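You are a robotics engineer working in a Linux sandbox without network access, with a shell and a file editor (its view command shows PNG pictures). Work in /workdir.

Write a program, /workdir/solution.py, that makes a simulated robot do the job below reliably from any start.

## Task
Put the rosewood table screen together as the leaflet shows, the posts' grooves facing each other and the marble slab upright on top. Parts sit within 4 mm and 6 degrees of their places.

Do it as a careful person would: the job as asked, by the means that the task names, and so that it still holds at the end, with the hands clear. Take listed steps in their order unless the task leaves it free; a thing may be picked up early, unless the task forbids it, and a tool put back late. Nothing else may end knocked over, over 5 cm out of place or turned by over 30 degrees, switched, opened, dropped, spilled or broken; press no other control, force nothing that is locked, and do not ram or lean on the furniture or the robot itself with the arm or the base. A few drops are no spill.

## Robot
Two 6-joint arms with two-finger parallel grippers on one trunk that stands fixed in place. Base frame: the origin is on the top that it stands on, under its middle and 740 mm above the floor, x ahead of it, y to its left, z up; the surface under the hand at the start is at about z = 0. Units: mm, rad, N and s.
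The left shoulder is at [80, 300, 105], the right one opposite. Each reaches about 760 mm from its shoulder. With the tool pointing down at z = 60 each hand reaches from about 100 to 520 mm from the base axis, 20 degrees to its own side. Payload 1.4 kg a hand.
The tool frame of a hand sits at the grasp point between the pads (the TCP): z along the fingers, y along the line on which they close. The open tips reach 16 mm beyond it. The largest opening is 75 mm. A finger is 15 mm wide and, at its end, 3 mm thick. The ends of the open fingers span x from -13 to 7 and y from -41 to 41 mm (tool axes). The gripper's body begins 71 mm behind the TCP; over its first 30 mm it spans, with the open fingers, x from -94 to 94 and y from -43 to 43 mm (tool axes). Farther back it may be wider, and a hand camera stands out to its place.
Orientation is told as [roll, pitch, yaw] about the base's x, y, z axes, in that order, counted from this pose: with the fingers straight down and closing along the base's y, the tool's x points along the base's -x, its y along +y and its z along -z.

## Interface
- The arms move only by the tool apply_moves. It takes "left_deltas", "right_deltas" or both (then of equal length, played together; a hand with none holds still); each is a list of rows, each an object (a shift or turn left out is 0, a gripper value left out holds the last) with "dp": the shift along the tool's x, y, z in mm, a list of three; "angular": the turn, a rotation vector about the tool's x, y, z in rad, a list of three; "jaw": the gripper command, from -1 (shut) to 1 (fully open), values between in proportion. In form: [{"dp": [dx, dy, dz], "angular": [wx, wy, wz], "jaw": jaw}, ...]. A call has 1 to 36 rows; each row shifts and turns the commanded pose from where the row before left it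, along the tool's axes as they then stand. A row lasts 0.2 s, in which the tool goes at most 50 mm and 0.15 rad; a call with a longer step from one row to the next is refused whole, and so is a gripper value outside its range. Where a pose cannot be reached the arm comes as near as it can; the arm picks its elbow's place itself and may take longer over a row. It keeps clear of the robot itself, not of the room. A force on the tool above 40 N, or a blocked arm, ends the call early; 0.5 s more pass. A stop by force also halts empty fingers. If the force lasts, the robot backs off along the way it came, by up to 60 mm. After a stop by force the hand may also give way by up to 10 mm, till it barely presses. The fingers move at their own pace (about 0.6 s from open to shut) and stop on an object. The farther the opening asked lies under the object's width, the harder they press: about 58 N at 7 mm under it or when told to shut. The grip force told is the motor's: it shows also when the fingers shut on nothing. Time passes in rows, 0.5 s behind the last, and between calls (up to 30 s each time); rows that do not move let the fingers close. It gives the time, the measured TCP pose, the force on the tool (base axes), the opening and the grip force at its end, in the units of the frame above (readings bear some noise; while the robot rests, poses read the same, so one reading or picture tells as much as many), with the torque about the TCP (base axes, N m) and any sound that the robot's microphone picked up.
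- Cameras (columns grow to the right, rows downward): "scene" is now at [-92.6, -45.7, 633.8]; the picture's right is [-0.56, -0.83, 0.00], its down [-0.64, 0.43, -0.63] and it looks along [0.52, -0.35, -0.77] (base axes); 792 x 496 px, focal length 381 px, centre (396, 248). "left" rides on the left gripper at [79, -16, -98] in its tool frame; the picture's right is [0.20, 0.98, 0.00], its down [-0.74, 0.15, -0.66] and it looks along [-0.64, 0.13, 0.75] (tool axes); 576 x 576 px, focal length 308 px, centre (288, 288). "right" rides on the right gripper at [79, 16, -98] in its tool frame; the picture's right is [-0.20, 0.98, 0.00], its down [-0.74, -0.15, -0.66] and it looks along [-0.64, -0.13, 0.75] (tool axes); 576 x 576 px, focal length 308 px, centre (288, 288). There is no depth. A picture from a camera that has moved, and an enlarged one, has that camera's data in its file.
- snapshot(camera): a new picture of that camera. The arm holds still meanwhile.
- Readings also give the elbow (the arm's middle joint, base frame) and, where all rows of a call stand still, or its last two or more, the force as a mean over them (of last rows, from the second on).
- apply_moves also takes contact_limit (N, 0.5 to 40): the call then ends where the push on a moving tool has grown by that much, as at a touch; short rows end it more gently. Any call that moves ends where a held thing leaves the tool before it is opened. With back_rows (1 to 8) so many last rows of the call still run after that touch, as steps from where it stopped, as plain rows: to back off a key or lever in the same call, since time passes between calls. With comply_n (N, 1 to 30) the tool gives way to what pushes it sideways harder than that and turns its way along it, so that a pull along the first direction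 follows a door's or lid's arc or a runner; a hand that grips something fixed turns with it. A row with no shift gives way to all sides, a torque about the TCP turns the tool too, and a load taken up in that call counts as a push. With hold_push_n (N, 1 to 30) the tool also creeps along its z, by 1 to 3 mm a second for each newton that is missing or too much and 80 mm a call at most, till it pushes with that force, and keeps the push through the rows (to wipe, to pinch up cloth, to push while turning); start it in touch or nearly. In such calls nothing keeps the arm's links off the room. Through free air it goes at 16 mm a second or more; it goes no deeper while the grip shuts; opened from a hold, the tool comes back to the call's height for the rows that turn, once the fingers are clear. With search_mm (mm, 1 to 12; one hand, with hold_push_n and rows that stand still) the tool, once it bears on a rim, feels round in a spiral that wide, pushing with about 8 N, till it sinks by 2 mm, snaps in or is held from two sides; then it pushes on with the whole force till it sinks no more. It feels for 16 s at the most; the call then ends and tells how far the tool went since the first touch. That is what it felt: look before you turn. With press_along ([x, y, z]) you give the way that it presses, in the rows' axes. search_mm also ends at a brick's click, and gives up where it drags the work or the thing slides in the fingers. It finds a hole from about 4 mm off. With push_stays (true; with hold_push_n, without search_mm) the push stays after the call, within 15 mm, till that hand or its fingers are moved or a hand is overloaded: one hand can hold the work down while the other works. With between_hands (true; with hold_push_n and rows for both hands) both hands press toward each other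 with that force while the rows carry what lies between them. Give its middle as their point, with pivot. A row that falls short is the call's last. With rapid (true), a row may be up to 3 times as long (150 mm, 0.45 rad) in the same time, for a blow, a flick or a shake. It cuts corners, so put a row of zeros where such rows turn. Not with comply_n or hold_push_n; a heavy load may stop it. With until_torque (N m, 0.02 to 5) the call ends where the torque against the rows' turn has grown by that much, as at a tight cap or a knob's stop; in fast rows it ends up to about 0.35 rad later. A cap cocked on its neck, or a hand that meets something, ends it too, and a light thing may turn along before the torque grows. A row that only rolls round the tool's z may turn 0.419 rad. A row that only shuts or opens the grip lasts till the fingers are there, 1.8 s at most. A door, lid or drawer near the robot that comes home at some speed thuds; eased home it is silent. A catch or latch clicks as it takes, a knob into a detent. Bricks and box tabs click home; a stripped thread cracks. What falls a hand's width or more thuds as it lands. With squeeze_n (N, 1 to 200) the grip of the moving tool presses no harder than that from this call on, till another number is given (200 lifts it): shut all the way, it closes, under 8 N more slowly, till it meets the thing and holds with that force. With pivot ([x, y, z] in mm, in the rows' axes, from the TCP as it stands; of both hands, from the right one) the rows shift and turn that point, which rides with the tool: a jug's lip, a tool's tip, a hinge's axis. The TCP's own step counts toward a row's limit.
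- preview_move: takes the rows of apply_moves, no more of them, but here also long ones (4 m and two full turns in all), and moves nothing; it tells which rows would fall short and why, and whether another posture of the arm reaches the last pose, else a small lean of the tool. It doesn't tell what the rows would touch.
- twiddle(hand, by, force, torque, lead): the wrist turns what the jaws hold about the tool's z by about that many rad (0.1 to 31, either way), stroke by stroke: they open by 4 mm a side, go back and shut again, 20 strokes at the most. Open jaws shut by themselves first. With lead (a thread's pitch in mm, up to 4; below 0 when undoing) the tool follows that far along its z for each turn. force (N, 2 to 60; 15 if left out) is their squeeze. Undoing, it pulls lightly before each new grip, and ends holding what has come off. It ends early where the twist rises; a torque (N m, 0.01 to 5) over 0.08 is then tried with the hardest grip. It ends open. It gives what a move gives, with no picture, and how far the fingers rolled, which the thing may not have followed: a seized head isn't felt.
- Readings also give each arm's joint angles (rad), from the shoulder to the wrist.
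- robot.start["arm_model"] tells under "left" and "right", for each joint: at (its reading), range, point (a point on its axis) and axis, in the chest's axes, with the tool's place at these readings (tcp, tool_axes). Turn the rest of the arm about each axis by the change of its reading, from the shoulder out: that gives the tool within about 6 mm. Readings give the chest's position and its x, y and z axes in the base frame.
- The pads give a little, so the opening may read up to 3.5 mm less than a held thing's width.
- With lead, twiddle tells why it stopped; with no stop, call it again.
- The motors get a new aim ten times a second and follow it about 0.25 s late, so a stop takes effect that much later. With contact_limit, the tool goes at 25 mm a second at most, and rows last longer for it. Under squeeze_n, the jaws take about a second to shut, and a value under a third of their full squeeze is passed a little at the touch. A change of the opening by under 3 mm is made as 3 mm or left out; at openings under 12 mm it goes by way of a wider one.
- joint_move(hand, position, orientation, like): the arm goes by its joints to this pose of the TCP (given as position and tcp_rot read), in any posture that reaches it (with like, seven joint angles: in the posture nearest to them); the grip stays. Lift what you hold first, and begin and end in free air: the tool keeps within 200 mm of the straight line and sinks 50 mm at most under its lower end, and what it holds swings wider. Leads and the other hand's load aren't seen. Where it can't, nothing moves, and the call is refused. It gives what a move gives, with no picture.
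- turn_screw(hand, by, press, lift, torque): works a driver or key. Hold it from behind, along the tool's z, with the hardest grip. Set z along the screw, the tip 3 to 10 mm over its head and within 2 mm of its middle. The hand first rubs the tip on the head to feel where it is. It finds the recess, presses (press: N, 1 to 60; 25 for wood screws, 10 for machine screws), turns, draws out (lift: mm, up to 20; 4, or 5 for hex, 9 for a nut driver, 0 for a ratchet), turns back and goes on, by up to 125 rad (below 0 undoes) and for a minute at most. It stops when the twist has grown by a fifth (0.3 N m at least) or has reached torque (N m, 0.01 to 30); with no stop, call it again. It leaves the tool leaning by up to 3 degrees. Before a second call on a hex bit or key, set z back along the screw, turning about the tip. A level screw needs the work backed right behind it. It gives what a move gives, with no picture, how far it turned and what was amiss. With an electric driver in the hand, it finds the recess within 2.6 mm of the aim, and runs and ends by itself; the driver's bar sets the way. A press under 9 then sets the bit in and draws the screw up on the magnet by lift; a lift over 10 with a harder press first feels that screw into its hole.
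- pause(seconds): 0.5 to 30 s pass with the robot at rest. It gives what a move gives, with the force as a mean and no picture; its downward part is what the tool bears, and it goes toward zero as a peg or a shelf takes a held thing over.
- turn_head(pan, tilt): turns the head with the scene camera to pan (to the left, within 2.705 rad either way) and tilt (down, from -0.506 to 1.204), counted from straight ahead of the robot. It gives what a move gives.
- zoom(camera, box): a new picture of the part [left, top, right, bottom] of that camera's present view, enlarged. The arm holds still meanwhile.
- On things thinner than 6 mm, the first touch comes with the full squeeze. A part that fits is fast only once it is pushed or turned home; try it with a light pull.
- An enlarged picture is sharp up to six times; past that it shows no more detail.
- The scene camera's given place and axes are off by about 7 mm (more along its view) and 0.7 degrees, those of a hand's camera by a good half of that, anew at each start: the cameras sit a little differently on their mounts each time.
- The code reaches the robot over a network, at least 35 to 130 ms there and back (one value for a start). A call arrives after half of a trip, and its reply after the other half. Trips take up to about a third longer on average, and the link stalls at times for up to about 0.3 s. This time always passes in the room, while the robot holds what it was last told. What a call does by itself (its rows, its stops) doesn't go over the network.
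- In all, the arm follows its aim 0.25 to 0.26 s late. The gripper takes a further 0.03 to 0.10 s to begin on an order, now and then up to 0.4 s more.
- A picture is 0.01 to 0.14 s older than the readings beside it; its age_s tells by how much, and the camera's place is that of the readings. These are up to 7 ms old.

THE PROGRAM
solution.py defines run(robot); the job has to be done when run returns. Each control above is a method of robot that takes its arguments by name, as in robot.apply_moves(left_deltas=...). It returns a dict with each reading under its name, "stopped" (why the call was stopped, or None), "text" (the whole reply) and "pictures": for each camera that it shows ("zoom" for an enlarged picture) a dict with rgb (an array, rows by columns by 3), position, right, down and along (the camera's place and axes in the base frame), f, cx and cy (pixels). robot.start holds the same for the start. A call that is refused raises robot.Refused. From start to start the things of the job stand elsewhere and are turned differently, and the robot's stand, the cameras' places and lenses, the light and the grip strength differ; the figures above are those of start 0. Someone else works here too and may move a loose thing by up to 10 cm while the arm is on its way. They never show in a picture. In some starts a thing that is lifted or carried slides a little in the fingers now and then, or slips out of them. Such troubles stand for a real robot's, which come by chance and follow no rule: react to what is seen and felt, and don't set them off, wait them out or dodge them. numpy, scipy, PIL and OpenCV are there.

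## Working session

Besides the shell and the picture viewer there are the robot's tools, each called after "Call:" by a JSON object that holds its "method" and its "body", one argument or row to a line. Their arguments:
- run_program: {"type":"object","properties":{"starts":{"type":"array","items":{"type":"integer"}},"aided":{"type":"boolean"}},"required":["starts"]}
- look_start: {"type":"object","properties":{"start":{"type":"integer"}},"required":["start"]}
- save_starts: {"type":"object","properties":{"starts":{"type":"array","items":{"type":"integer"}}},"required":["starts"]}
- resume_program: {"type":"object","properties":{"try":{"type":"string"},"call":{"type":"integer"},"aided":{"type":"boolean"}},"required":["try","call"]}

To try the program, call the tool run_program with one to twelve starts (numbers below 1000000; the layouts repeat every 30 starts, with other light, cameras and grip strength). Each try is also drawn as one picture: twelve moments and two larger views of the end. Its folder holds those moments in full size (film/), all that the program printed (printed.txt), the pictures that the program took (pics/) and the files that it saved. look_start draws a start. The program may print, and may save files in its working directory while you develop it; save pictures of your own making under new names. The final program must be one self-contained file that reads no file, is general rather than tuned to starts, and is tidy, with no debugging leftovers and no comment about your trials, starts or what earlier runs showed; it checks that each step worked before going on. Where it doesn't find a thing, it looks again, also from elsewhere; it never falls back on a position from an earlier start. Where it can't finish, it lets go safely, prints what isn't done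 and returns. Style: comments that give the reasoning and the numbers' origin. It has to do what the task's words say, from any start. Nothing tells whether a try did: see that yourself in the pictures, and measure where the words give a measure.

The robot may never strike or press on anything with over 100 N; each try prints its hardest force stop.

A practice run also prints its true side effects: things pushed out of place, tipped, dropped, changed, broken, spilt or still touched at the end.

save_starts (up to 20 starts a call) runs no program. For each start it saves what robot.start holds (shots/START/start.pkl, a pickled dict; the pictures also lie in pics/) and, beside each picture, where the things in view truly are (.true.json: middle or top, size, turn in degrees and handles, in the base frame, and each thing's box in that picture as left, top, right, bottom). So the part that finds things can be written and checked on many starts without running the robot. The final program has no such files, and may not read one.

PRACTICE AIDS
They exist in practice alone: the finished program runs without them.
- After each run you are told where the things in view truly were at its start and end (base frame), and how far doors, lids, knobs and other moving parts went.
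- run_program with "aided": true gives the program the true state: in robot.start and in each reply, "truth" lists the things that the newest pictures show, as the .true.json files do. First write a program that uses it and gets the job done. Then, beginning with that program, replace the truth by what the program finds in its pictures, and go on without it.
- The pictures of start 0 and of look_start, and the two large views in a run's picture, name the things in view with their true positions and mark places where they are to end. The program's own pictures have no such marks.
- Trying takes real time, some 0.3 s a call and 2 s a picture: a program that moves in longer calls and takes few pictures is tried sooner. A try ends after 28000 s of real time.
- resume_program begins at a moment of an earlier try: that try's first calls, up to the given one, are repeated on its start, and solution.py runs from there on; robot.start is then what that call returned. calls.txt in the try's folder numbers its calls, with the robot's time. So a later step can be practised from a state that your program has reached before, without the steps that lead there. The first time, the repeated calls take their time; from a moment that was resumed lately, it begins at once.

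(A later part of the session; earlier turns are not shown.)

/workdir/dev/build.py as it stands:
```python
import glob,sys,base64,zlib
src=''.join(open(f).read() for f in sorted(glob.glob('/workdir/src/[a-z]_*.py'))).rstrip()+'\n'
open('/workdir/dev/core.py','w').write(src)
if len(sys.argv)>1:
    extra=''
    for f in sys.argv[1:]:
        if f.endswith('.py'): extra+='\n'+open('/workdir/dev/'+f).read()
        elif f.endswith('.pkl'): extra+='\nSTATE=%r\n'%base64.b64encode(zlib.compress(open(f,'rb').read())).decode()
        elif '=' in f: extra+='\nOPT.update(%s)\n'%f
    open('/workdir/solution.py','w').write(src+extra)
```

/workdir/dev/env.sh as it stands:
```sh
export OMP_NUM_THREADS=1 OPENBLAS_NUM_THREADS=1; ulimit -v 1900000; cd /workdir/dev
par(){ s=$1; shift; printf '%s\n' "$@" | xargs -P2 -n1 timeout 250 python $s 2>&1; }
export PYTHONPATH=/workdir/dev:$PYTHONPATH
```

```bash
cd /workdir/dev; cat ../src/g_plan.py | tail -c +29001; cat ../src/f_grasps.py; cat ../src/i_eyes.py
```

```text
nds, SLACK_LATER) + EXTRA_MOVE * (1 + sum(blocks.values()))
        costs += effort * (4.0 if self.standing else 0.2)
        worthwhile = costs < (self.outlook(here @ BOTH_WAYS, SLACK_NOW + 0.02).min() if go_on_here else np.inf)
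        order = np.argsort(costs)[:worthwhile.sum()]
        return stands[order], costs[order], [[name for name in blocks if blocks[name][k]] for k in order]

    def lift_stand(self, goal):
        """The first move that carries the bare stand to the goal, or None."""
        goals = goal @ BOTH_WAYS
        worth = {key: self.at_table('stand', key, goals).min() for key in self.table_keys('stand')}
        return self.lay('stand', goals, np.zeros(2))[1] or self.relay(
            'stand', worth, self, lambda move: self.moved('stand', move.goal).lay('stand', goals, np.zeros(2))[1])[1]

    def drag_stand(self, goal):
        """The first of at most three moves that drag the stand with its parts to the goal, or None."""
        start, frame = self.scene['stand'], Space(prisms_of(bodies_of({seat: SEATS[seat] for seat in self.standing})))
        way = np.concatenate([start[None], straight(start, goal, 10, 0.05)])
        if not self.is_free('stand', way[2:], 4.0, self.assembly).all():
            return None
        legs = [(self.space(side, self.assembly).reach(grasp, way, 20.0, SLACK_NOW + 0.03, 8.0)
                 + frame.tightness(side, grasp, grasp.pose), side, grasp) for side in SIDES for grasp in DRAG_GRASPS]
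        at, first = 0, None
        for _ in range(3):
            ends = [at + np.isinf(np.append(costs[at:], np.inf)).argmax() - 1 for costs, _, _ in legs]
            best = max(range(len(legs)), key=lambda k: (ends[k], -legs[k][0][at:ends[k] + 1].max(initial=0)))
            if ends[best] <= at:
                return None
            at, (_, side, grasp) = ends[best], legs[best]
            first = first or Move('stand', side, grasp, start @ grasp.pose, way[at], None, 0)
            if at == len(way) - 1:
                ways = free_ways(*((state.space(first.side), state.scene['stand'] @ first.grasp.pose, open_skin(*first[1:3]))
                                   for state in (self, self.moved('stand', first.goal))))
                return ways and first._replace(ways=[ways[0], None, None, ways[1]])
        return None

    def next_move(self, may_move_stand):
        """The best move now, or None.  Once it bears a part the stand is moved only if it has to be."""
        move = self.part_move()
        if move and (self.standing or not may_move_stand):
            return move
        tried = []
        for goal, _, in_the_way in zip(*self.better_places(bool(move))):
            if len(tried) > 25:
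                break
            if any(far < 25 and angle < 0.2 for far, angle in (gap(goal, other) for other in tried)):
                continue
            tried.append(goal)
            future = self.moved('stand', goal)
            if in_the_way:
                seat = next(seat for seat in self.to_fill if kind_of(seat) == kind_of(in_the_way[0]))
                first = self.relay(in_the_way[0], future.options_for(seat, list(self.filled))[1], future)[1]
            else:
                first = self.drag_stand(goal) if self.standing else self.lift_stand(goal)
            if first and (in_the_way or future.part_move()):
                return first
        return move


# ---------------------------------------------------------------------------------------------
# Ways to hold each part
# ---------------------------------------------------------------------------------------------

# `pose` is the tool's in the part's frame.  A grasp that is not `square` serves only to lay a part elsewhere.
Grasp = namedtuple('Grasp', 'pose width opening cost square', defaults=[True])
TIP_HALF = 9.5         # half the width of a fingertip
TIP_CLEAR = 3.3        # left between a fingertip and what the part lies on


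def grasp_at(tip, azimuth, tilt, width, cost=0.0, roll=0):
    """Grasp with the middle of the fingertips at this point of the part."""
    # The thin parts stand close together in the holder, so the fingers open less for them.
    opening = width + (12 if width < 10 else 16)
    return Grasp(shift(*tip) @ leaning(azimuth, tilt, roll) @ shift(3.5, 0, -17), width, opening, cost)


def tip_height(floor, tilt):
    return floor + TIP_CLEAR + TIP_HALF * abs(np.sin(tilt * DEG))


def post_grasps():
    grasps = []
    for azimuth in (0, 90, 180, 270):
        half, width = (9, 20) if azimuth % 180 == 0 else (10, 18)
        # From the side: to raise a post that lies (the hand cannot be quite level over the
        # stand, hence the tilts below 90), or only to lay it down elsewhere.
        # The camera sees only up to 80 mm toward the tenon, and the mortise should be in view.
        sides = [(tilt, z, 0, max((z + 26) * np.sin(tilt * DEG) - 58, 0) / 4)
                 for tilt in (48, 55, 63, 72) for z in (34, 44, 55, 70)]
        sides += [(tilt, 55, roll, 1.0) for tilt in (90, 110) for roll in (0, 180)] + [(70, 55, 180, 1.0)]
        for tilt, z, roll, cost in sides:
            # Where no table is in the way, the fingers reach right past the post for a firmer hold.
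            for past, extra in [(-tip_height(-half, 90 - tilt), 0.5)] + [(12, 0)] * (tilt < 70 and z < 60):
                tip = turn(Z, azimuth * DEG)[:3, :3] @ [past, 0, z]
                grasps.append(grasp_at(tip, azimuth, tilt, width, cost + extra, roll))
        # From above: to turn a post that stands.
        for tilt in (12, 24, 36, 48):
            tip = turn(Z, azimuth * DEG)[:3, :3] @ [tilt / 5, 0, POST_LENGTH - 26]
            grasps.append(grasp_at(tip, azimuth, tilt, width, 0.5))
    return grasps


def bracket_grasps():
    """The fingers have to stay off the post, which is 1 mm from the straight edge.

    Either their sloping back edge is toward it, with the hand tilted so that this edge is
    upright, or their straight front edge is, with the camera above the post.  Where the holder
    allows neither, the bracket is stood on the table for a new grip.
    """
    table = (    # azimuth, places of the fingertips, tilts, cost
        (0, ((8, 20), (8, 30)), (0, 12, 24, 34, 42, 48, 55), 0.0),
        (0, ((3, 15),), (42, 48, 55), 1.0),
        (0, ((8, 40),), (-10, 0, 6, 12, 18, 24, 34, 42, 48, 55, 65, 75), 1.0),
        (0, ((12, 50),), (-10, 0, 8, 15, 22, 30), 1.5),
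        (180, ((4.5, 20), (4.5, 30)), (-30, -20, -10, 0), 0.5),
        (180, ((6, 42),), (-50, -40, -30, -20, -10, 0, 10), 1.0),
        (180, ((8, 50),), (-15, -10, -5, 0, 5, 10), 1.5))
    return [grasp_at((x, 0, z), azimuth, tilt, 8, cost)
            for azimuth, tips, tilts, cost in table for x, z in tips for tilt in tilts]


def bar_grasps(floor, width):
    """Panel and rail; held off the middle, the hand fits lower between the posts."""
    return [grasp_at((x, 0, tip_height(floor, tilt)), 0, tilt, width, abs(x) / 30)
            for tilt in (-15, 0, 8, 15, 22, 30, 40) for x in (-48, -36, -24, -12, 0)]


def leaning_rail_grasps():
    """A hand that leans outward reaches farther; the pads then hold the rail by two of its edges."""
    return [Grasp(shift(z=12) @ turn(X, lean * DEG) @ shift(z=-8) @ grasp_at((0, 0, tip_height(0, tilt)), 0, tilt, 18).pose,
                  20.0, 34.0, 4.0, False) for tilt in (0, 20, 35) for lean in (-12, 12)]


def slab_grasps():
    """Over its centre of mass, as deep as the palm allows; so high up the hand has to lean."""
    return [grasp_at((x, 0, SLAB_HEIGHT - depth), 0, tilt, 14, (12 - x) / 10) for x, depth, tilt in (
        (12, 26, 34), (12, 26, 42), (12, 25, 50), (12, 22, 58), (-6, 20, 70), (-10, 17, 82))]


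def stand_grasps():
    """By the middle of the beam, which is over its centre of mass."""
    return [grasp_at((0, 0, tip_height(5, tilt)), 0, tilt, 17.6, abs(tilt) / 30) for tilt in (-15, 0, 20, 35)]


def from_both_ends(grasps):
    return grasps + [grasp._replace(pose=HALF_TURN @ grasp.pose) for grasp in grasps]


GRASPS = {'post': post_grasps(), 'bracket': bracket_grasps(),
          'panel': from_both_ends(bar_grasps(HOLDER_TOP - SLOTS['panel'][2, 3], 8)),
          'rail': from_both_ends(bar_grasps(0, 18) + leaning_rail_grasps()),
          'slab': from_both_ends(slab_grasps()),
          'stand': from_both_ends(stand_grasps())}
# With a post in it the stand is dragged by the end of a foot, or by the beam while there is room.
DRAG_GRASPS = GRASPS['stand'] + from_both_ends([grasp_at((x, -42, tip_height(1, tilt)), 90, tilt, 28, 2.0)
                                                for x in (-POST_X, POST_X) for tilt in (44, 52)])


# ---------------------------------------------------------------------------------------------
# Looking
# ---------------------------------------------------------------------------------------------

# Share of a model's edges that a fit finds: 0.4 to 0.85 if it is true, by the light; at most 0.33
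# after a wide search in a wrong place, and under 0.2 on the bare table.
FOUND, STILL_THERE = 0.45, 0.27
LIKELY = {'leaflet': 0.15, 'post': 0.62, 'rail': 0.62}    # colour scores worth a closer look; else 0.5
HEAD_TILT = 0.887      # shows the table from the robot's foot to the leaflet
THINGS = ('holder', 'leaflet1', 'leaflet2', 'stand', 'post1', 'post2', 'rail', *SLOTS)


def node_of(camera):
    return f'{camera} camera'


def verdict(fit):
    """Whether a thing is there by this fit: True, False, or None if too little of it shows."""
    if fit is None or fit.shown < 0.12 and fit.support < 0.6:
        return None
    return True if fit.support > STILL_THERE else False if fit.shown > 0.3 else None


class Eyes:
    def __init__(self, robot, belief, arms):
        self.robot, self.belief, self.arms = robot, belief, arms
        self.lenses = {camera: View(node_of(camera), picture) for camera, picture in robot.start['pictures'].items()}
        self.mounts = {}
        self.contents = {'holder': SLOTS}    # what stands in the things that are yet to be found
        # The mounts are off by some 7 mm and 0.7 degrees, the hands' by half of that; most along the view.
        belief.put('head', None, camera_pose(robot.start['pictures']['scene']), spread(0.3, 0.03))
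        belief.put(node_of('scene'), 'head', np.eye(4), spread([4, 4, 8], 0.5))

    def mount(self, side):
        """Learn where a resting hand's camera is said to sit."""
        picture = self.robot.snapshot(camera=side)['pictures'][side]
        self.mounts[side] = inverse(NOMINAL[side].tool(self.belief.joints[side])) @ camera_pose(picture)
        self.belief.put(node_of(side), side, self.mounts[side], spread([2.5, 2.5, 5], 0.3))

    def view(self, camera, window=None):
        if window is None:
            picture = self.robot.snapshot(camera=camera)['pictures'][camera]
        else:
            picture = self.robot.zoom(camera=camera, box=window)['pictures']['zoom']
        if camera in SIDES:
            joints = NOMINAL[camera].joints(camera_pose(picture) @ inverse(self.mounts[camera]))
            if np.isfinite(joints).all():
                self.arms[camera].note_joints(joints, self.belief.opening[camera])
        return View(node_of(camera), picture, window and self.lenses[camera].grey)

    def turn_head(self, pan, tilt=HEAD_TILT):
        self.robot.turn_head(pan=float(pan), tilt=float(tilt))
        picture = self.robot.snapshot(camera='scene')['pictures']['scene']
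        self.belief.put('head', None, camera_pose(picture), spread(0.3, 0.03))
        return View(node_of('scene'), picture)

    def close_up(self, camera, points, margin):
        """An enlarged view of these points of the base frame, with some mm round them."""
        lens = self.lenses[camera]
        seen = apply(inverse(self.belief.pose(lens.camera)), points)
        if camera == 'scene' and not lens.covers(seen, 25).all():
            x, y, z = points.mean(0) - self.belief.pose('head')[:3, 3]
            self.turn_head(np.arctan2(y, x), min(np.arctan2(-z, np.hypot(x, y)), 1.2))
            seen = apply(inverse(self.belief.pose(lens.camera)), points)
        pixels, border = lens.project(seen), margin * lens.focal / np.maximum(seen[:, 2:], 50)
        low, high = np.clip([(pixels - border).min(0), (pixels + border).max(0)], 0, lens.size)
        share = max(((high - low) / lens.size).max(), 1 / 5)
        if share > 0.9:
            return self.view(camera)
        low = np.clip((low + high - share * lens.size) / 2, 0, (1 - share) * lens.size)
        return self.view(camera, np.r_[low, low + share * lens.size].round().tolist())

    def corners(self, names):
        return np.vstack([apply(self.belief.pose(name), shape_of(name).corners) for name in names])

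    def freedoms(self, name):
        """Covariances of how a thing may have moved, when it has: the likely way first."""
        parent, pose = self.belief.parent[name], self.belief.local[name]
        if parent is None:
            return [on_table(name, pose, 10, 6)]
        if parent in SIDES:
            # Between the pads it slides downward, and hardly turns.  Seen edge on, it would fit
            # many a wrong pose if it were given more freedom.
            down = np.r_[unit(self.belief.pose(parent)[2, :3] * [1, 0, 1]), 0, 0, 0]
            slides = spread([0.8, 0.3, 0.8], np.array([0.5, 1.5, 0.5])) + 7 ** 2 * np.outer(down, down)
            return [adjoint(inverse(pose)) @ cov @ adjoint(inverse(pose)).T
                    for cov in (slides, spread([5, 0.3, 5], np.array([0.5, 4, 0.5])))]
        if parent == 'holder':    # its slots are wide enough to lean in
            return [spread([0.7, 0.8, 0.4], np.array([6, 1.5, 1.5])), spread([2, 2, 5], np.array([10, 4, 3]))]
        if name in BARS:    # they can push the posts aside, or bind
            return [spread([2.5, 1.2, height], np.array([1.2, 0.7, 0.7])) for height in (0.7, 15)]
        return [spread([0.6, 0.8, height], 1.5) for height in (3, 6)]

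    def around(self, eye):
        """The bodies other than the camera's own housing."""
        return [(owner, body, pose) for owner, body, pose in self.belief.bodies()
                if not body.holds(apply(inverse(pose), eye[None, :3, 3]), 3.0)[0]]

    def model(self, view, name):
        """The thing with all that stands in it, and whatever may hide them in this view."""
        belief, family = self.belief, self.belief.family(name)
        members = [(shape_of(member), np.eye(4) if member == name else belief.local[member]) for member in family]
        eye = belief.pose(view.camera)
        others = [(body, inverse(eye) @ pose, 8.0 if owner in SIDES and node_of(owner) != view.camera else 1.0)
                  for owner, body, pose in self.around(eye) if owner not in family]
        return members, others

    def fit(self, view, name, slack_cov=0.0):
        members, others = self.model(view, name)
        expected = self.belief.relative(view.camera, name)[0]
        return fit_model(view, members, expected, self.belief.doubt(view.camera, name) + slack_cov, others)

    def recognise(self, view, name):
        """Correct the belief by this view of a thing.  True, False, or None if too little shows."""
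        if name == 'slab' and node_of(self.belief.parent[name]) == view.camera:
            if slide := slide_of(view, SHAPES[name], self.belief.relative(view.camera, name)[0]):
                self.belief.local[name] = self.belief.local[name] @ shift(z=-slide)
                self.belief.loosen(name, spread([1, 0.2, 1.5], 0.3))
        freedoms = self.freedoms(name)
        self.belief.loosen(name, 0.04 ** 2 * freedoms[0])
        fit, taken = self.fit(view, name), 0.0
        least = STILL_THERE if self.belief.parent[name] in SIDES else FOUND    # the grip tells that it is there
        for freedom in freedoms:
            moved = fit and self.fit(view, name, freedom)
            if moved and moved.shown > 0.12 and moved.support > least and outdoes(view, moved, fit):
                fit, taken = moved, freedom
        self.belief.loosen(name, taken)
        if verdict(fit):
            self.belief.observe(view.camera, name, fit.pose, fit.information)
        return verdict(fit)

    def view_of(self, camera, names):
        doubt = max(np.sqrt(self.belief.doubt(node_of(camera), name).diagonal()[:3].max()) for name in names)
        points = self.corners([member for name in names for member in self.belief.family(name)])
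        return self.close_up(camera, points, 14 + 2.5 * doubt)

    def look(self, camera, names):
        """Look at the things in one picture; tells for each whether it was there."""
        view = self.view_of(camera, names)
        return {name: self.recognise(view, name) for name in names}

    def has_risen(self, camera, name):
        """Whether a thing that should lie on the table is seen to have been pulled up."""
        view = self.close_up(camera, self.corners([name]), 40)
        down, up = self.fit(view, name), self.fit(view, name, spread([1.5, 1.5, 15], np.array([3, 3, 1])))
        return bool(down and up and outdoes(view, up, down) and (self.belief.pose(view.camera) @ up.pose)[2, 3] > 7)

    def forget(self, name):
        self.contents[name] = {member: self.belief.local[member] for member in self.belief.family(name)[1:]}
        self.belief.drop(name)

    def on_table(self):
        return [name for name in self.belief.things() if self.belief.parent[name] is None and kind_of(name) != 'leaflet']

    def review(self):
        """Look again at all that is known, and forget what has gone."""
        for name in self.on_table():
            view = self.view_of('scene', [name])
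            if self.recognise(view, name) is False:
                self.forget(name)
                continue
            # Parts that stand in it are partly hidden: good enough to count them, not to measure them.
            for member in self.belief.family(name)[1:]:
                if verdict(self.fit(view, member)) is False and self.recognise(view, member) is False:
                    self.forget(member)

    def missing(self, kind=None):
        """The things to be looked for; what stands in a missing thing will be found with it."""
        elsewhere = [member for name, members in self.contents.items() if name not in self.belief.parent
                     for member in members]
        return [name for name in THINGS if kind in (None, kind_of(name))
                and name not in self.belief.parent and name not in elsewhere]

    def lacking(self):
        """A leaflet is only an obstacle, and one that the head cannot see is out of the way."""
        return [name for name in self.missing() if kind_of(name) != 'leaflet']

    def suppose(self, name, parent, pose):
        self.belief.put(name, parent, pose, spread(0.1, 0.1))
        self.belief.loosen(name, self.freedoms(name)[-1])
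        for member, place in self.contents.get(name, {}).items():
            self.belief.put(member, name, place, spread([0.7, 0.7, 0.3], 0.8))

    def credit(self, view, name, fit):
        """How strongly edges and colours speak for a fit; 0 if they leave doubt."""
        members, others = self.model(view, name)
        others = [(shape, fit.pose @ place) for shape, place in members[1:]] + [other[:2] for other in others]
        match = colour_match(view, shape_of(name), fit.pose, others)
        # A true fit matches by 0.7 or more, except for the leaflet, which is printed all over.
        if fit.support + 0.4 * (match - 0.7) < FOUND or match < 0.4 and kind_of(name) != 'leaflet':
            return 0.0
        # Each edge that is found speaks for a model, and each that is missing against it.
        # A post that is taken end for end has nearly as many, but its match is 0.1 lower.
        return (fit.support - STILL_THERE) * fit.edges.weights.sum() + 200 * match

    def identify(self, camera, guesses):
        """Enlarge the place of these guesses (kind, parent, pose) and take the one that fits best."""
        points = [apply(self.belief.pose(parent) @ pose, SHAPES[kind].corners) for kind, parent, pose in guesses]
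        view, trials = self.close_up(camera, np.vstack(points), 30), []
        for kind, parent, pose in guesses:
            for name in self.missing(kind)[:1]:
                self.suppose(name, parent, pose)
                fit = self.fit(view, name)
                if fit and fit.shown > 0.35 and (credit := self.credit(view, name, fit)):
                    trials.append((credit, fit, name, parent, pose))
                self.belief.drop(name)
        if trials:
            _, fit, name, *place = max(trials, key=lambda trial: trial[0])
            self.suppose(name, *place)
            self.belief.observe(view.camera, name, fit.pose, fit.information)

    def try_usual_places(self, camera):
        """A lost part may well be in its slot or in its seat."""
        for parent, places in (('holder', SLOTS), ('stand', SEATS)):
            for seat, pose in places.items():
                kind = kind_of(seat)
                taken = any(gap(pose, self.belief.local[name])[0] < 10 for name in self.belief.family(parent)[1:])
                if parent in self.belief.parent and self.missing(kind) and not taken:
                    poses = pose @ turn(Z, np.arange(4 if kind == 'post' else 1) * 90 * DEG)
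                    self.identify(camera, [(kind, parent, turned) for turned in poses])

    def survey(self):
        """Search the whole table with the head's camera."""
        if not self.lacking():
            return
        shots = [(self.turn_head(pan), self.belief.pose('head')) for pan in (0.35, -0.7)]
        for kind in dict.fromkeys(map(kind_of, THINGS)):
            for view, head in shots:
                self.comb('scene', view, head @ self.belief.local[view.camera], kind)
        self.try_usual_places('scene')

    def glance(self, side):
        """Take in all that a hand's camera sees."""
        view = self.view(side)
        for name in self.on_table():
            self.recognise(view, name)
        for kind in dict.fromkeys(map(kind_of, self.lacking())):
            self.comb(side, view, self.belief.pose(view.camera), kind)

    def in_sight(self, side, q, points):
        """For each posture, which points the hand's camera would see well."""
        cameras = self.belief.linkage(side).tool(q) @ self.mounts[side]
        rays = points - cameras[:, None, :3, 3]
        seen, distance = rays @ cameras[:, :3, :3], np.linalg.norm(rays, axis=2)
        # The fingers cover the lower half of the picture.
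        return (self.lenses[side].covers(seen, 110) & (seen[..., 1] < 0)
                & (distance < 420) & (rays[..., 2] < -0.55 * distance))

    def hidden(self, points):
        """Which of the points the head's camera cannot see."""
        eye = self.belief.pose(node_of('scene'))[:3, 3]
        hidden = np.zeros(len(points), bool)
        for _, body, pose in self.belief.bodies():
            hidden |= body.hides(apply(inverse(pose), eye[None])[0], apply(inverse(pose), points), 5.0)
            hidden &= ~body.holds(apply(inverse(pose), points), 5.0)
        return hidden

    def comb(self, camera, view, eye, kind):
        """Try the likeliest places for a missing kind of thing in one view."""
        if not self.missing(kind):
            return
        covered = silhouettes(view, eye, [piece[1:] for piece in self.around(eye)], 1)
        found = [place for rest in RESTS.get(kind, ()) for place in search(view, eye, covered, kind, rest)]
        tried = []
        for score, pose in sorted(found, key=lambda place: -place[0]):
            if not self.missing(kind) or len(tried) > 2 or score < LIKELY.get(kind, 0.5):
                break
            centre = (pose @ [*SHAPES[kind].centre, 1])[None, :3]
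            taken = any(shape_of(name).holds(apply(inverse(at), centre), 12.0)[0]
                        for name, at in self.belief.scene().items())
            if not taken and all(np.linalg.norm(centre - other) > 15 for other in tried):
                tried.append(centre)
                self.identify(camera, [(other, None, guess) for other, guess in look_alikes(kind, pose)])


def look_alikes(kind, pose):
    """Kinds and poses that show much the same patch of colour."""
    centre = shift(*(pose @ [*SHAPES[kind].centre, 1])[:2])
    about = centre @ HALF_TURN @ inverse(centre)
    if kind in ('holder', 'stand'):
        return [(kind, pose), (kind, about @ pose)]
    if kind not in ('post', 'rail'):
        return [(kind, pose)]
    length = pose[:3, Z if kind == 'post' else X]
    lying = centre @ turn(Z, np.arctan2(length[1], length[0]))
    return [('rail', lying @ rest) for rest in RESTS['rail']] + [
        ('post', lying @ end @ rest) for rest in RESTS['post'] for end in BOTH_WAYS]
```

```bash
cd /workdir/dev; . ./env.sh; python build.py >/dev/null; (seq 0 29 | xargs -P2 -n1 timeout 280 python t5.py > /tmp/t5_all.txt 2>&1 &) ; cat ../src/e_vision.py; cat ../src/d_belief.py
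```

```text
# ---------------------------------------------------------------------------------------------
# Seeing: fitting edge models to pictures, and searching pictures by colour
# ---------------------------------------------------------------------------------------------

Edges = namedtuple('Edges', 'points ways weights siblings air')
Fit = namedtuple('Fit', 'pose information support shown edges')
MODEL_ERROR = 0.2      # mm by which one edge of a model may be off, all along it
HALO = 0.2             # mm by which blur and rounded corners widen or narrow a whole outline
PIXEL_ERROR = 0.4      # scatter of a single sample of an edge


def camera_pose(picture):
    axes = np.array([picture['right'], picture['down'], picture['along']], float).T
    return make_pose(Rotation.from_matrix(axes).as_matrix(), picture['position'])


class View:
    """One picture, taken by the camera that is this node of the belief.

    A whole picture is mostly grey table and wall; an enlarged one is told what grey looks like.
    """

    def __init__(self, camera, picture, grey=None):
        self.camera, self.rgb = camera, picture['rgb'].astype(np.float32)
        self.grey = np.maximum(np.median(self.rgb[::4, ::4], (0, 1)), 1) if grey is None else grey
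        self.focal = picture['f']
        self.middle = np.array([picture['cx'], picture['cy']]) - 0.5    # pixel centres are whole
        self.size = np.array(self.rgb.shape[1::-1])
        red, green, blue = np.moveaxis(self.rgb, 2, 0)
        # Rosewood in glare is as bright as the table, so colour differences count as edges too.
        channels = np.dstack([(red + green + blue) / 3, 1.2 * (red - green), 0.8 * (green - blue)])
        self.channels = cv2.GaussianBlur(channels, (0, 0), 0.8)

    def project(self, points):
        """Pixels of points given in the camera's frame."""
        return self.middle + self.focal * points[..., :2] / np.maximum(points[..., 2:], 1.0)

    def covers(self, points, border=4):
        pixels = self.project(points)
        return ((pixels > border) & (pixels < self.size - 1 - border)).all(-1) & (points[..., 2] > 20)

    def normals(self, pose, edges):
        """Pixels of the edge samples, the edges' unit normals there, and pixels per mm."""
        points = apply(pose, edges.points)
        pixels = self.project(points)
        along = unit(self.project(apply(pose, edges.points + 0.2 * edges.ways)) - pixels)
        return pixels, along[:, ::-1] * [-1, 1], self.focal / np.maximum(points[:, 2], 1.0)

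    def motion(self, pose, points):
        """Sideways motion of the points, in mm as the camera sees it, for each twist of the pose."""
        seen = apply(pose, points)
        across = (np.eye(3)[:2] - (seen[:, :2] / seen[:, 2:])[..., None] * np.eye(3)[2]) @ pose[:3, :3]
        return np.concatenate([across, np.cross(points[:, None], across)], 2)

    def nearest_edges(self, pixels, normals, reach):
        """The clearest edge within about `reach` pixels along each normal: pixel, clarity 0..1."""
        offsets = np.arange(-np.ceil(2.5 * reach + 1), np.ceil(2.5 * reach + 1) + 0.1, 0.5)
        profile = 0
        for beside in (-2.0, 0.0, 2.0):
            line = (pixels + beside * normals[:, ::-1] * [-1, 1])[:, None]
            line = (line + offsets[:, None] * normals[:, None]).astype(np.float32)
            profile = profile + cv2.remap(self.channels, line, None, cv2.INTER_LINEAR,
                                          borderMode=cv2.BORDER_REPLICATE) / 3
        slope = np.linalg.norm(profile[:, 4:] - profile[:, :-4], axis=2) / 2
        before, at, after, offsets = slope[:, :-2], slope[:, 1:-1], slope[:, 2:], offsets[3:-3]
        peaks = np.where((at > after) & (at >= before), at, 0)
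        best = np.arange(len(at)), (np.sqrt(peaks) * np.exp(-0.5 * (offsets / reach) ** 2)).argmax(1)
        bend = np.minimum(before[best] - 2 * at[best] + after[best], -1e-6)
        offset = offsets[best[1]] + np.clip(0.25 * (before[best] - after[best]) / bend, -0.25, 0.25)
        # A slope of 2.5 grey levels a pixel stands well out of the cameras' grain.
        return pixels + offset[:, None] * normals, peaks[best] ** 2 / (peaks[best] ** 2 + 2.5 ** 2)

    def edge_maps(self, factor, border):
        """Soft maps of the edges in eight directions, shrunk by a factor and given a border."""
        small = cv2.resize(self.channels, None, fx=factor, fy=factor, interpolation=cv2.INTER_AREA)
        small = cv2.GaussianBlur(small, (0, 0), 0.9)
        across, down = cv2.Sobel(small, -1, 1, 0) / 8, cv2.Sobel(small, -1, 0, 1) / 8
        slopes = [np.linalg.norm(across * np.cos(a) + down * np.sin(a), axis=2)
                  for a in np.arange(8, dtype=np.float32) * np.float32(np.pi / 8)]
        return [np.pad(np.tanh(np.maximum(slopes[k] - 0.5 * slopes[k - 4], 0) / 3), border)
                for k in range(8)]

    def colour(self, name):
        """How much each pixel looks like a material, from its ratios to the picture's grey."""
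        logs = np.log((cv2.GaussianBlur(self.rgb, (0, 0), 0.8) / self.grey + 0.08) / 1.08)
        red, yellow = logs[..., 0] - logs[..., 1], logs[..., :2].mean(2) - logs[..., 2]

        def ramp(value, low, high):
            return np.clip((value - low) / (high - low), 0, 1)

        # The grey table stays within 0.05 of 0; rosewood has red >= 0.1 even in glare and less
        # yellow than red; the pale woods have about twice as much yellow as red.
        if name == 'rosewood':
            return ramp(red, 0.03, 0.11) * ramp(1.3 * red - yellow, -0.08, 0.0)
        if name == 'boxwood':
            return ramp(yellow, 0.12, 0.25) * ramp(yellow - 1.4 * red, 0.0, 0.08)
        return ramp(logs.mean(2) + 2 * np.clip(yellow, 0, 0.15), 0.0, 1.1) * ramp(-yellow, -0.3, -0.2)    # paper


def visible_edges(view, members, pose, others):
    """The edge samples that should show, and the share of the model's own that this is.

    `members` are shapes with their poses in one rigid frame, whose pose before the camera is
    `pose`; `others` are bodies with their poses before the camera, and a margin for each.
    """
    parts, total = [], 0
    for shape, place in members:
        shown, air = shape.seen_from(inverse(pose @ place)[:3, 3])
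        total += shown.sum()
        seen = apply(pose @ place, shape.points)
        shown &= view.covers(seen)
        seen -= 0.5 * unit(seen)
        mates = [(body, pose @ at, 0.0) for body, at in members if at is not place]
        for body, at, margin in mates + others:
            back = inverse(at)
            shown[shown] = ~body.hides(back[:3, 3], apply(back, seen[shown]), margin)
        parts.append((apply(place, shape.points[shown]), shape.ways[shown] @ place[:3, :3].T,
                      np.where(air[shown], 1.0, 0.5), shape.siblings[shown], air[shown]))
    edges = Edges(*map(np.concatenate, zip(*parts)))
    return edges, len(edges.points) / max(total, 1)


def likely_poses(view, edges, pose, cov, count=3):
    """Poses, among those that the covariance allows, whose edges lie on edges of the picture.

    Mostly the model is just shifted in the picture, so every shift is tried; the changes of its
    look are covered by random draws.
    """
    edges = Edges(*(field[::len(edges.points) // 130 + 1] for field in edges))
    motion = view.motion(pose, edges.points)
    common = motion.mean(0)
    scale = np.median(view.normals(pose, edges)[2])
    shifts = common @ cov @ common.T + 0.5 * np.eye(2)
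    warp = np.sqrt(np.einsum('nik,kl,nil->', motion - common, cov, motion - common) / len(motion))
    factor = min(1.0, 1.6 / scale, 22 / (scale * np.sqrt(np.trace(shifts))))
    reach = int(2.8 * np.sqrt(shifts.diagonal().max()) * scale * factor) + 1
    maps = view.edge_maps(factor, reach)
    steps = np.arange(-reach, reach + 1) / (scale * factor)
    steps = np.dstack(np.meshgrid(steps, steps))
    unlikely = 0.006 * np.einsum('yxi,ij,yxj->yx', steps, np.linalg.inv(shifts), steps)
    follow = cov @ common.T @ np.linalg.inv(shifts)    # the likeliest twist for a shift
    random = np.random.default_rng(0)
    draws = random.multivariate_normal(np.zeros(6), 1.5 * cov, int(np.clip(10 * warp ** 2, 1, 90)))
    draws[0] = 0
    found = []
    for draw in draws - draws @ (follow @ common).T:
        pixels, normals, _ = view.normals(pose @ twist(draw), edges)
        bins = np.round(np.arctan2(normals[:, 1], normals[:, 0]) / (np.pi / 8)).astype(int) % 8
        score = np.zeros(unlikely.shape, np.float32)
        for (x, y), k, weight in zip(((pixels + 0.5) * factor).astype(int), bins, edges.weights):
            patch = maps[k][y:y + 2 * reach + 1, x:x + 2 * reach + 1]
            if x >= 0 and y >= 0 and patch.shape == score.shape:
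                score += patch if weight == 1 else weight * patch
        score = score / edges.weights.sum() - unlikely
        for _ in range(2):
            y, x = np.unravel_index(score.argmax(), score.shape)
            found.append((score[y, x], motion @ draw + steps[y, x]))
            score[max(y - 2, 0):y + 3, max(x - 2, 0):x + 3] = -1
    chosen = []
    for _, moved in sorted(found, key=lambda item: -item[0]):
        if len(chosen) < count and all(np.linalg.norm(moved - other, axis=1).mean() > 1.5 for other in chosen):
            chosen.append(moved)
    rates = motion.reshape(-1, 6)
    solve = np.linalg.solve(np.eye(6) + cov @ rates.T @ rates / 10, cov @ rates.T / 10)
    return [pose @ twist(solve @ moved.ravel()) for moved in chosen]


def refine(view, edges, pose, expected, cov, reaches):
    """Pull the model onto the nearest edges, which are sought within ever fewer mm.

    The halo is fitted as a seventh unknown, or a thin part's width would pass for its distance.
    """
    prior, halo = np.linalg.inv(np.pad(cov, (0, 1)) + np.diag([0] * 6 + [HALO ** 2])), 0.0
    for reach in reaches:
        pixels, normals, scale = view.normals(pose, edges)
        reach = max(reach * np.median(scale), 0.9)
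        targets, clarity = view.nearest_edges(pixels, normals, reach)
        # The samples of one edge share its model error, so together they count as two.
        variance = (PIXEL_ERROR / scale) ** 2 + MODEL_ERROR ** 2 * np.maximum(edges.siblings / 2, 1)
        for _ in range(3):
            miss = ((targets - view.project(apply(pose, edges.points))) * normals).sum(1) - halo * edges.air * scale
            agree = edges.weights * clarity / (1 + (miss / reach) ** 2) ** 2
            rates = np.c_[np.einsum('ni,nik->nk', normals, view.motion(pose, edges.points)), edges.air]
            weighted = rates.T * (agree / variance)
            information = weighted @ rates
            pull = weighted @ (miss / scale) + prior @ np.r_[untwist(inverse(pose) @ expected), -halo]
            step = np.linalg.solve(information + prior, pull)
            pose, halo = pose @ twist(step[:6]), halo + step[6]
    information -= np.outer(information[6], information[6]) / (information + prior)[6, 6]
    return pose, information[:6, :6], agree.sum() / edges.weights.sum()


def fit_model(view, members, expected, cov, others):
    """Fit the members, as one rigid body, near their expected pose; None if too little shows."""
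    cov = cov + spread(0.05, 0.02)
    edges, _ = visible_edges(view, members, expected, others)
    if len(edges.points) < 20:
        return None
    motion = view.motion(expected, edges.points)
    doubt = np.sqrt(np.einsum('nik,kl,nil->', motion, cov, motion) / len(motion))
    starts = [expected] + (likely_poses(view, edges, expected, cov) if doubt > 0.8 else [])

    def merit(result):
        off = untwist(inverse(expected) @ result[0])
        return result[2] - 0.003 * off @ np.linalg.solve(cov, off)

    pose = max((refine(view, edges, start, expected, cov, (min(doubt, 1.6), 1.0, 0.6))
                for start in starts), key=merit)[0]
    edges, shown = visible_edges(view, members, pose, others)
    if len(edges.points) < 20:
        return None
    return Fit(*refine(view, edges, pose, expected, cov, (0.6, 0.45, 0.4)), shown, edges)


def agreement(view, pose, edges, reach=0.6):
    """How clearly the picture has an edge within about so many mm of each sample, from 0 to 1."""
    pixels, normals, scale = view.normals(pose, edges)
    reach = max(reach * np.median(scale), 0.9)
    targets, clarity = view.nearest_edges(pixels, normals, reach)
    return clarity / (1 + (((targets - pixels) * normals).sum(1) / reach) ** 2) ** 2


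def slide_of(view, shape, pose):
    """How far a tall thing has slid down along its long edges, which leaves only its ends to tell."""
    def evidence(slide):
        slid = pose @ shift(z=-slide)
        edges, _ = visible_edges(view, [(shape, np.eye(4))], slid, [])
        ends = Edges(*(field[np.abs(edges.ways[:, 1]) > 0.9] for field in edges))
        return (agreement(view, slid, ends, 1.2) - 0.3).sum() if len(ends.points) else 0.0

    found = {slide: evidence(slide) for slide in np.arange(0, 24.0)}
    slide = max(found, key=found.get)
    return slide if slide > 1 and found[slide] > max(found[0] + 1.5, 0.8) else 0.0


def outdoes(view, fit, other):
    """Whether a fit explains the picture clearly better than another of the same model.

    Short of a great gain, only the edges that the two put in different places have a say: along
    the line of sight a pose can stray by several millimetres and gain 0.1 on all the rest.
    """
    pixels, normals, scale = view.normals(fit.pose, fit.edges)
    apart = np.abs(((view.normals(other.pose, fit.edges)[0] - pixels) * normals).sum(1)) > 0.8 * scale
    gains = agreement(view, fit.pose, fit.edges) - agreement(view, other.pose, fit.edges) - 0.1
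    gain = (fit.edges.weights * gains)[apart].sum()
    return fit.support > other.support + (0.0 if gain > 2.5 else 0.16)


def probes(kind, rest):
    """Points that have the thing's colour, and pairs of points of which at least one has not."""
    random = np.random.default_rng(0)
    if kind == 'leaflet':
        # The blank margin of its face, and the air beside it.
        face = turn(X, -np.arctan2(*LEAFLET_TOP))
        height = np.hypot(*LEAFLET_TOP)
        rim = [(x, 0, z, 0, 0, sign) for x in np.linspace(-190, 190, 9) for z, sign in ((0, -1), (height, 1))]
        rim += [(210 * sign, 0, z, sign, 0, 0) for z in np.linspace(20, height - 20, 9) for sign in (-1, 1)]
        rim = random.permutation(np.array(rim))
        outside = apply(face, rim[:, :3] + 10 * rim[:, 3:])
        return apply(face, rim[:, :3] - 8 * rim[:, 3:]), outside, outside
    shape = SHAPES[kind]
    corners = apply(rest, shape.corners)
    cloud = random.uniform(corners.min(0) - [12, 12, 0], corners.max(0) + [12, 12, 0], (6000, 3))
    own = apply(inverse(rest), cloud)
    inside = cloud[shape.holds(own, -2.5)][:36]
    skin = apply(rest, shape.skin)
    away = np.linalg.norm(cloud[:1500, None, :2] - skin[::3, :2], axis=2).min(1)
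    ring = cloud[:1500][(away > 7) & (away < 11)] * [1, 1, 0]
    # As many at the ends as along the sides, or the table's wooden rim would pass for a post.
    bearings = np.arctan2(*(ring[:, :2] / np.abs(ring[:, :2]).max(0)).T)
    ring = ring[np.cos(bearings - np.arange(36)[:, None] * 137.5 * DEG).argmax(1)]
    # Seen at a slant the thing covers the table behind it, but not the air above that spot.
    return inside, ring, ring + [0, 0, corners[:, 2].max()]


def silhouettes(view, eye, bodies, grow):
    """Mask of the pixels that these bodies (with poses in the base frame) cover."""
    mask = np.zeros(view.rgb.shape[:2], np.uint8)
    for body, pose in bodies:
        for solid in body.solids:
            seen = apply(inverse(eye) @ pose, solid)
            if (seen[:, 2] > 20).sum() >= 3:
                outline = cv2.convexHull(view.project(seen[seen[:, 2] > 20]).astype(np.int32))
                cv2.fillConvexPoly(mask, outline, 1)
                cv2.polylines(mask, [outline], True, 1, 2 * grow + 1)
    return mask > 0


def colour_match(view, shape, pose, others):
    """How well a thing's colour fills its outline and ends there: 1 at best, 0 by chance.

    The poses of the thing and of the other bodies are in the camera's frame.
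    """
    looks, free = view.colour(shape.colour), ~silhouettes(view, np.eye(4), others, 2)
    own, wider = (silhouettes(view, np.eye(4), [(shape, pose)], int(grow * view.focal / pose[2, 3])) for grow in (0, 6))
    inside, beside = looks[own & free], looks[wider & ~own & free]
    return (inside.sum() + 1) / (inside.size + 1) - beside.sum() / (beside.size + 1)


def lookup(view, eye, image, points, default):
    """The image's values at points of the base frame; the default outside the picture."""
    seen = apply(inverse(eye), points)
    x, y = np.moveaxis(np.clip(view.project(seen) + 0.5, 0, view.size - 1).astype(int), -1, 0)
    return np.where(view.covers(seen, 0), image[y, x], default)


def search(view, eye, covered, kind, rest):
    """Places on the table where the colours fit the thing lying as `rest`: (score, pose), best first.

    Pixels that are `covered` by something known count neither for nor against it.
    """
    unknown = 0.3
    looks = np.where(covered, unknown, view.colour(SHAPES[kind].colour))
    inside, low, high = probes(kind, rest)
    # Cell and angle are such that a probe moves by less than its distance from the outline.
    cell = {'leaflet': 10, 'holder': 6}.get(kind, 4)
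    yaws = np.arange(0, 2 * np.pi, 1.4 * cell / SHAPES[kind].radius)
    spots = np.mgrid[-50:680:cell, -690:690:cell, 0:1].reshape(3, -1).T.astype(float)
    anchor = inside[np.linalg.norm(inside[:, :2], axis=1).argmin()] * [1, 1, 0]
    spots = spots[lookup(view, eye, looks, spots + [0, 0, inside[:, 2].min() + 4], 0) > 0.45]
    spots, turns = spots.repeat(len(yaws), 0), np.tile(np.arange(len(yaws)), len(spots))
    turned = [apply(turn(Z, yaws), points - anchor) for points in (inside, low, high)]
    for count, keep in ((4, 30000), (12, 3000), (36, 300)):
        on, near, above = (lookup(view, eye, looks, spots[:, None] + points[turns, :count], unknown)
                           for points in turned)
        score = on.mean(1) - np.minimum(near, above).mean(1)
        best = np.argsort(-score)[:keep]
        spots, turns, score = spots[best], turns[best], score[best]
    found = []
    for spot, k, value in zip(spots, turns, score):
        pose = shift(*spot) @ turn(Z, yaws[k]) @ shift(*-anchor) @ rest
        centre = pose[:3] @ [*SHAPES[kind].centre, 1]
        if all(np.linalg.norm(centre - other) > 0.35 * SHAPES[kind].radius for _, _, other in found):
            found.append((value, pose, centre))
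    return [(value, pose) for value, pose, _ in found]


# ---------------------------------------------------------------------------------------------
# What is believed: where things are, and how the robot's readings err
# ---------------------------------------------------------------------------------------------

# A joint's true angle is its reading plus these terms.  Each row gives the spread, in degrees,
# for the six joints; the sizes come from fitting the terms to many views of a thing at rest.
JOINT_TERMS = DEG * np.array([
    [0.6, 0.6, 0.8, 2.2, 1.8, 1.8],           # a fixed offset
    [0.0, 0.05, 0.08, 0.3, 0.3, 0.3],         # bending, per N m of the weight's torque
    [0.0, 0.15, 0.0, 0.15, 0.15, 0.1],        # play, taken up on the side of that torque
    [0.07, 0.05, 0.05, 0.07, 0.07, 0.15],     # play, taken up by the last motion
    [0.1, 0.1, 0.15, 0.25, 0.2, 0.15],        # per rad away from the working posture
    [0.1, 0.07, 0.09, 0.15, 0.12, 0.15]])     # the rest, which holds only near one posture
USUAL_BENDING = DEG * np.array([0, 0.04, 0.14, 0.45, 0, 0])
WORKING_POSTURE = np.array([0, 0.3, 1.6, 0.8, 0, 0])
REST_RANGE = 0.6       # rad of joint motion over which that rest is forgotten
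# Rough weights in N: (link, weight, place in the link's frame).
LINK_WEIGHTS = ((1, 13.7, (0, 0, 132)), (2, 9.8, (122, 0, 30)), (3, 4.4, (0, 0, -74)),
                (4, 3.9, (0, 0, -30)), (6, 5.9, (-39, 0, -81)))
NO_LOAD = (0.0, (0, 0, 0))    # weight of a held thing, and its place in the tool frame


def spread(shifts, degrees):
    """Covariance of a twist from standard deviations along and about the axes."""
    return np.diag(np.r_[np.ones(3) * shifts, np.ones(3) * degrees * DEG] ** 2)


def on_table(name, pose, millimetres, degrees):
    """Covariance, in its own frame, of a thing that can only shift and turn on the table."""
    into = adjoint(make_pose(pose[:3, :3].T, shape_of(name).centre))
    return into @ spread([millimetres, millimetres, 0.1], np.array([0.05, 0.05, degrees])) @ into.T


class Belief:
    """An error-state Kalman filter over a tree of frames.

    Cameras and things are nodes with a pose relative to a parent: the base (None), a hand, the
    head, the holder or the stand.  A hand's pose follows from its arm's base, the joint readings
    and the error terms above.  One fit of a thing in a picture corrects everything on the way between the two.
    """

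    def __init__(self):
        self.cov = np.zeros((0, 0))
        self.slots, self.parent, self.local = {}, {}, {}
        self.terms, self.joints, self.lag, self.opening, self.load = {}, {}, {}, {}, {}
        for side in SIDES:
            self.reset(side, np.diag(JOINT_TERMS.ravel() ** 2))
            self.terms[side] = np.zeros(JOINT_TERMS.shape)
            self.terms[side][1] = USUAL_BENDING
            self.lag[side], self.load[side] = np.zeros(6), NO_LOAD
            # An arm's base was found up to 17 mm and 1 degree from where the readings have it.
            self.put(f'{side} base', None, NOMINAL[side].base, spread([12, 12, 5], np.array([0.4, 0.8, 0.2])))

    def reset(self, name, cov):
        """Forget how the name's error was tied to the others, and give it this covariance."""
        if name not in self.slots:
            self.slots[name] = slice(len(self.cov), len(self.cov) + len(cov))
            self.cov = np.pad(self.cov, (0, len(cov)))
        slot = self.slots[name]
        self.cov[slot], self.cov[:, slot] = 0, 0
        self.cov[slot, slot] = cov

    def put(self, name, parent, pose, cov):
        self.parent[name], self.local[name] = parent, pose
        self.reset(name, cov)

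    def hand_over(self, name, side, grasp):
        """Tie a thing to the hand that has gripped it: the pads centre it and square it up."""
        pose, rates = self.relative(side, name)
        free, slot = np.diag([1, 0, 1, 0, 1, 0]), self.slots[name]
        self.parent[name], self.local[name] = side, twist(free @ untwist(pose @ grasp)) @ inverse(grasp)
        rates = adjoint(grasp) @ free @ adjoint(pose) @ rates
        self.cov[slot] = rates @ self.cov
        self.cov[:, slot] = self.cov @ rates.T
        self.loosen(name, adjoint(grasp) @ spread(0.4, np.array([1.0, 0.6, 1.0])) @ adjoint(grasp).T)

    def drop(self, name):
        for member in self.family(name):
            del self.parent[member], self.local[member]

    def loosen(self, name, cov):
        self.cov[self.slots[name], self.slots[name]] += cov

    def things(self):
        return [name for name in self.parent if kind_of(name) in SHAPES]

    def family(self, name):
        return [name] + [other for other in self.things() if self.parent[other] == name]

    def scene(self):
        """Poses in the base frame of all things that are not in a hand."""
        return {name: self.pose(name) for name in self.things() if self.parent[name] not in SIDES}

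    def read_arm(self, side, joints, aimed, opening):
        """Take in new readings of an arm, and the joint angles that it was aimed at."""
        moved = np.linalg.norm(joints - self.joints.get(side, joints))
        keep = np.exp(-moved / REST_RANGE)
        rest = slice(self.slots[side].stop - 6, self.slots[side].stop)
        self.terms[side][-1] *= keep
        self.cov[rest] *= keep
        self.cov[:, rest] *= keep
        self.cov[rest, rest] += (1 - keep ** 2) * np.diag(JOINT_TERMS[-1] ** 2)
        self.joints[side], self.opening[side] = joints, opening
        self.lag[side] = np.tanh(np.nan_to_num(aimed - joints) / 0.004)

    def torques(self, side, q):
        """N m with which the weights turn each joint at these readings."""
        links, torque = NOMINAL[side].links(q), np.zeros(6)
        for link, weight, place in (*LINK_WEIGHTS, (6, *self.load[side])):
            point = links[link][:3] @ [*place, 1]
            for joint in range(min(link + 1, 6)):
                arm, axis = point - links[joint][:3, 3], links[joint][:3, JOINT_AXES[joint]]
                torque[joint] += weight * (arm[0] * axis[1] - arm[1] * axis[0]) / 1000
        return torque

    def factors(self, side, q):
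        """What each error term is multiplied by at these joint readings."""
        torque = self.torques(side, q)
        return np.array([np.ones(6), torque, np.tanh(torque / 0.04), self.lag[side],
                         q - WORKING_POSTURE, np.ones(6)])

    def linkage(self, side, near=WORKING_POSTURE):
        """The arm's true kinematics near a posture."""
        return Linkage(side, self.local[f'{side} base'], (self.terms[side] * self.factors(side, near)).sum(0))

    def frame(self, name):
        """Pose in the base frame, and its twist there for each error of the state."""
        if name is None:
            return np.eye(4), np.zeros((6, len(self.cov)))
        if name in SIDES:
            q, rates = self.joints[name], self.frame(f'{name} base')[1]
            factors, links = self.factors(name, q), self.linkage(name, q).links(q)
            axes = np.array([adjoint(link)[:, 3 + axis] for link, axis in zip(links, JOINT_AXES)]).T
            rates[:, self.slots[name]] = np.hstack([axes * row for row in factors])
            return links[-1], rates
        pose, rates = self.frame(self.parent[name])
        pose = pose @ self.local[name]
        rates[:, self.slots[name]] = adjoint(pose)
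        return pose, rates

    def pose(self, name):
        if name is None:
            return np.eye(4)
        if name in SIDES:
            return self.linkage(name, self.joints[name]).tool(self.joints[name])
        return self.pose(self.parent[name]) @ self.local[name]

    def relative(self, observer, name):
        """The name's pose as seen from the observer, and its own-frame twist for each error."""
        (near, near_rates), (far, far_rates) = self.frame(observer), self.frame(name)
        return inverse(near) @ far, adjoint(inverse(far)) @ (far_rates - near_rates)

    def doubt(self, observer, name):
        """Covariance of that relative pose."""
        rates = self.relative(observer, name)[1]
        return rates @ self.cov @ rates.T

    def observe(self, observer, name, measured, information):
        """Iterated Kalman update with a measured relative pose and its information matrix."""
        applied = np.zeros(len(self.cov))
        for _ in range(3):
            pose, rates = self.relative(observer, name)
            linked = self.cov @ rates.T
            gain = linked @ np.linalg.solve(np.eye(6) + information @ rates @ linked, information)
            step = gain @ (untwist(inverse(pose) @ measured) + rates @ applied) - applied
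            applied += step
            for node in self.parent:
                self.local[node] = self.local[node] @ twist(step[self.slots[node]])
            for side in SIDES:
                self.terms[side] += step[self.slots[side]].reshape(JOINT_TERMS.shape)
        self.cov -= gain @ linked.T
        self.cov = (self.cov + self.cov.T) / 2

    def bodies(self):
        """Name, body and pose of everything that can stand in a camera's way."""
        found = [(name, shape_of(name), self.pose(name)) for name in self.things()]
        for side in SIDES:
            q = self.joints[side]
            found += [(side, *piece) for piece in self.linkage(side, q).bodies(q, self.opening[side])]
        return found + [('trunk', *piece) for piece in self.fixed_bodies()]

    def fixed_bodies(self):
        return [(TRUNK, np.eye(4))] + [(TURRET, self.local[f'{side} base']) for side in SIDES]
```

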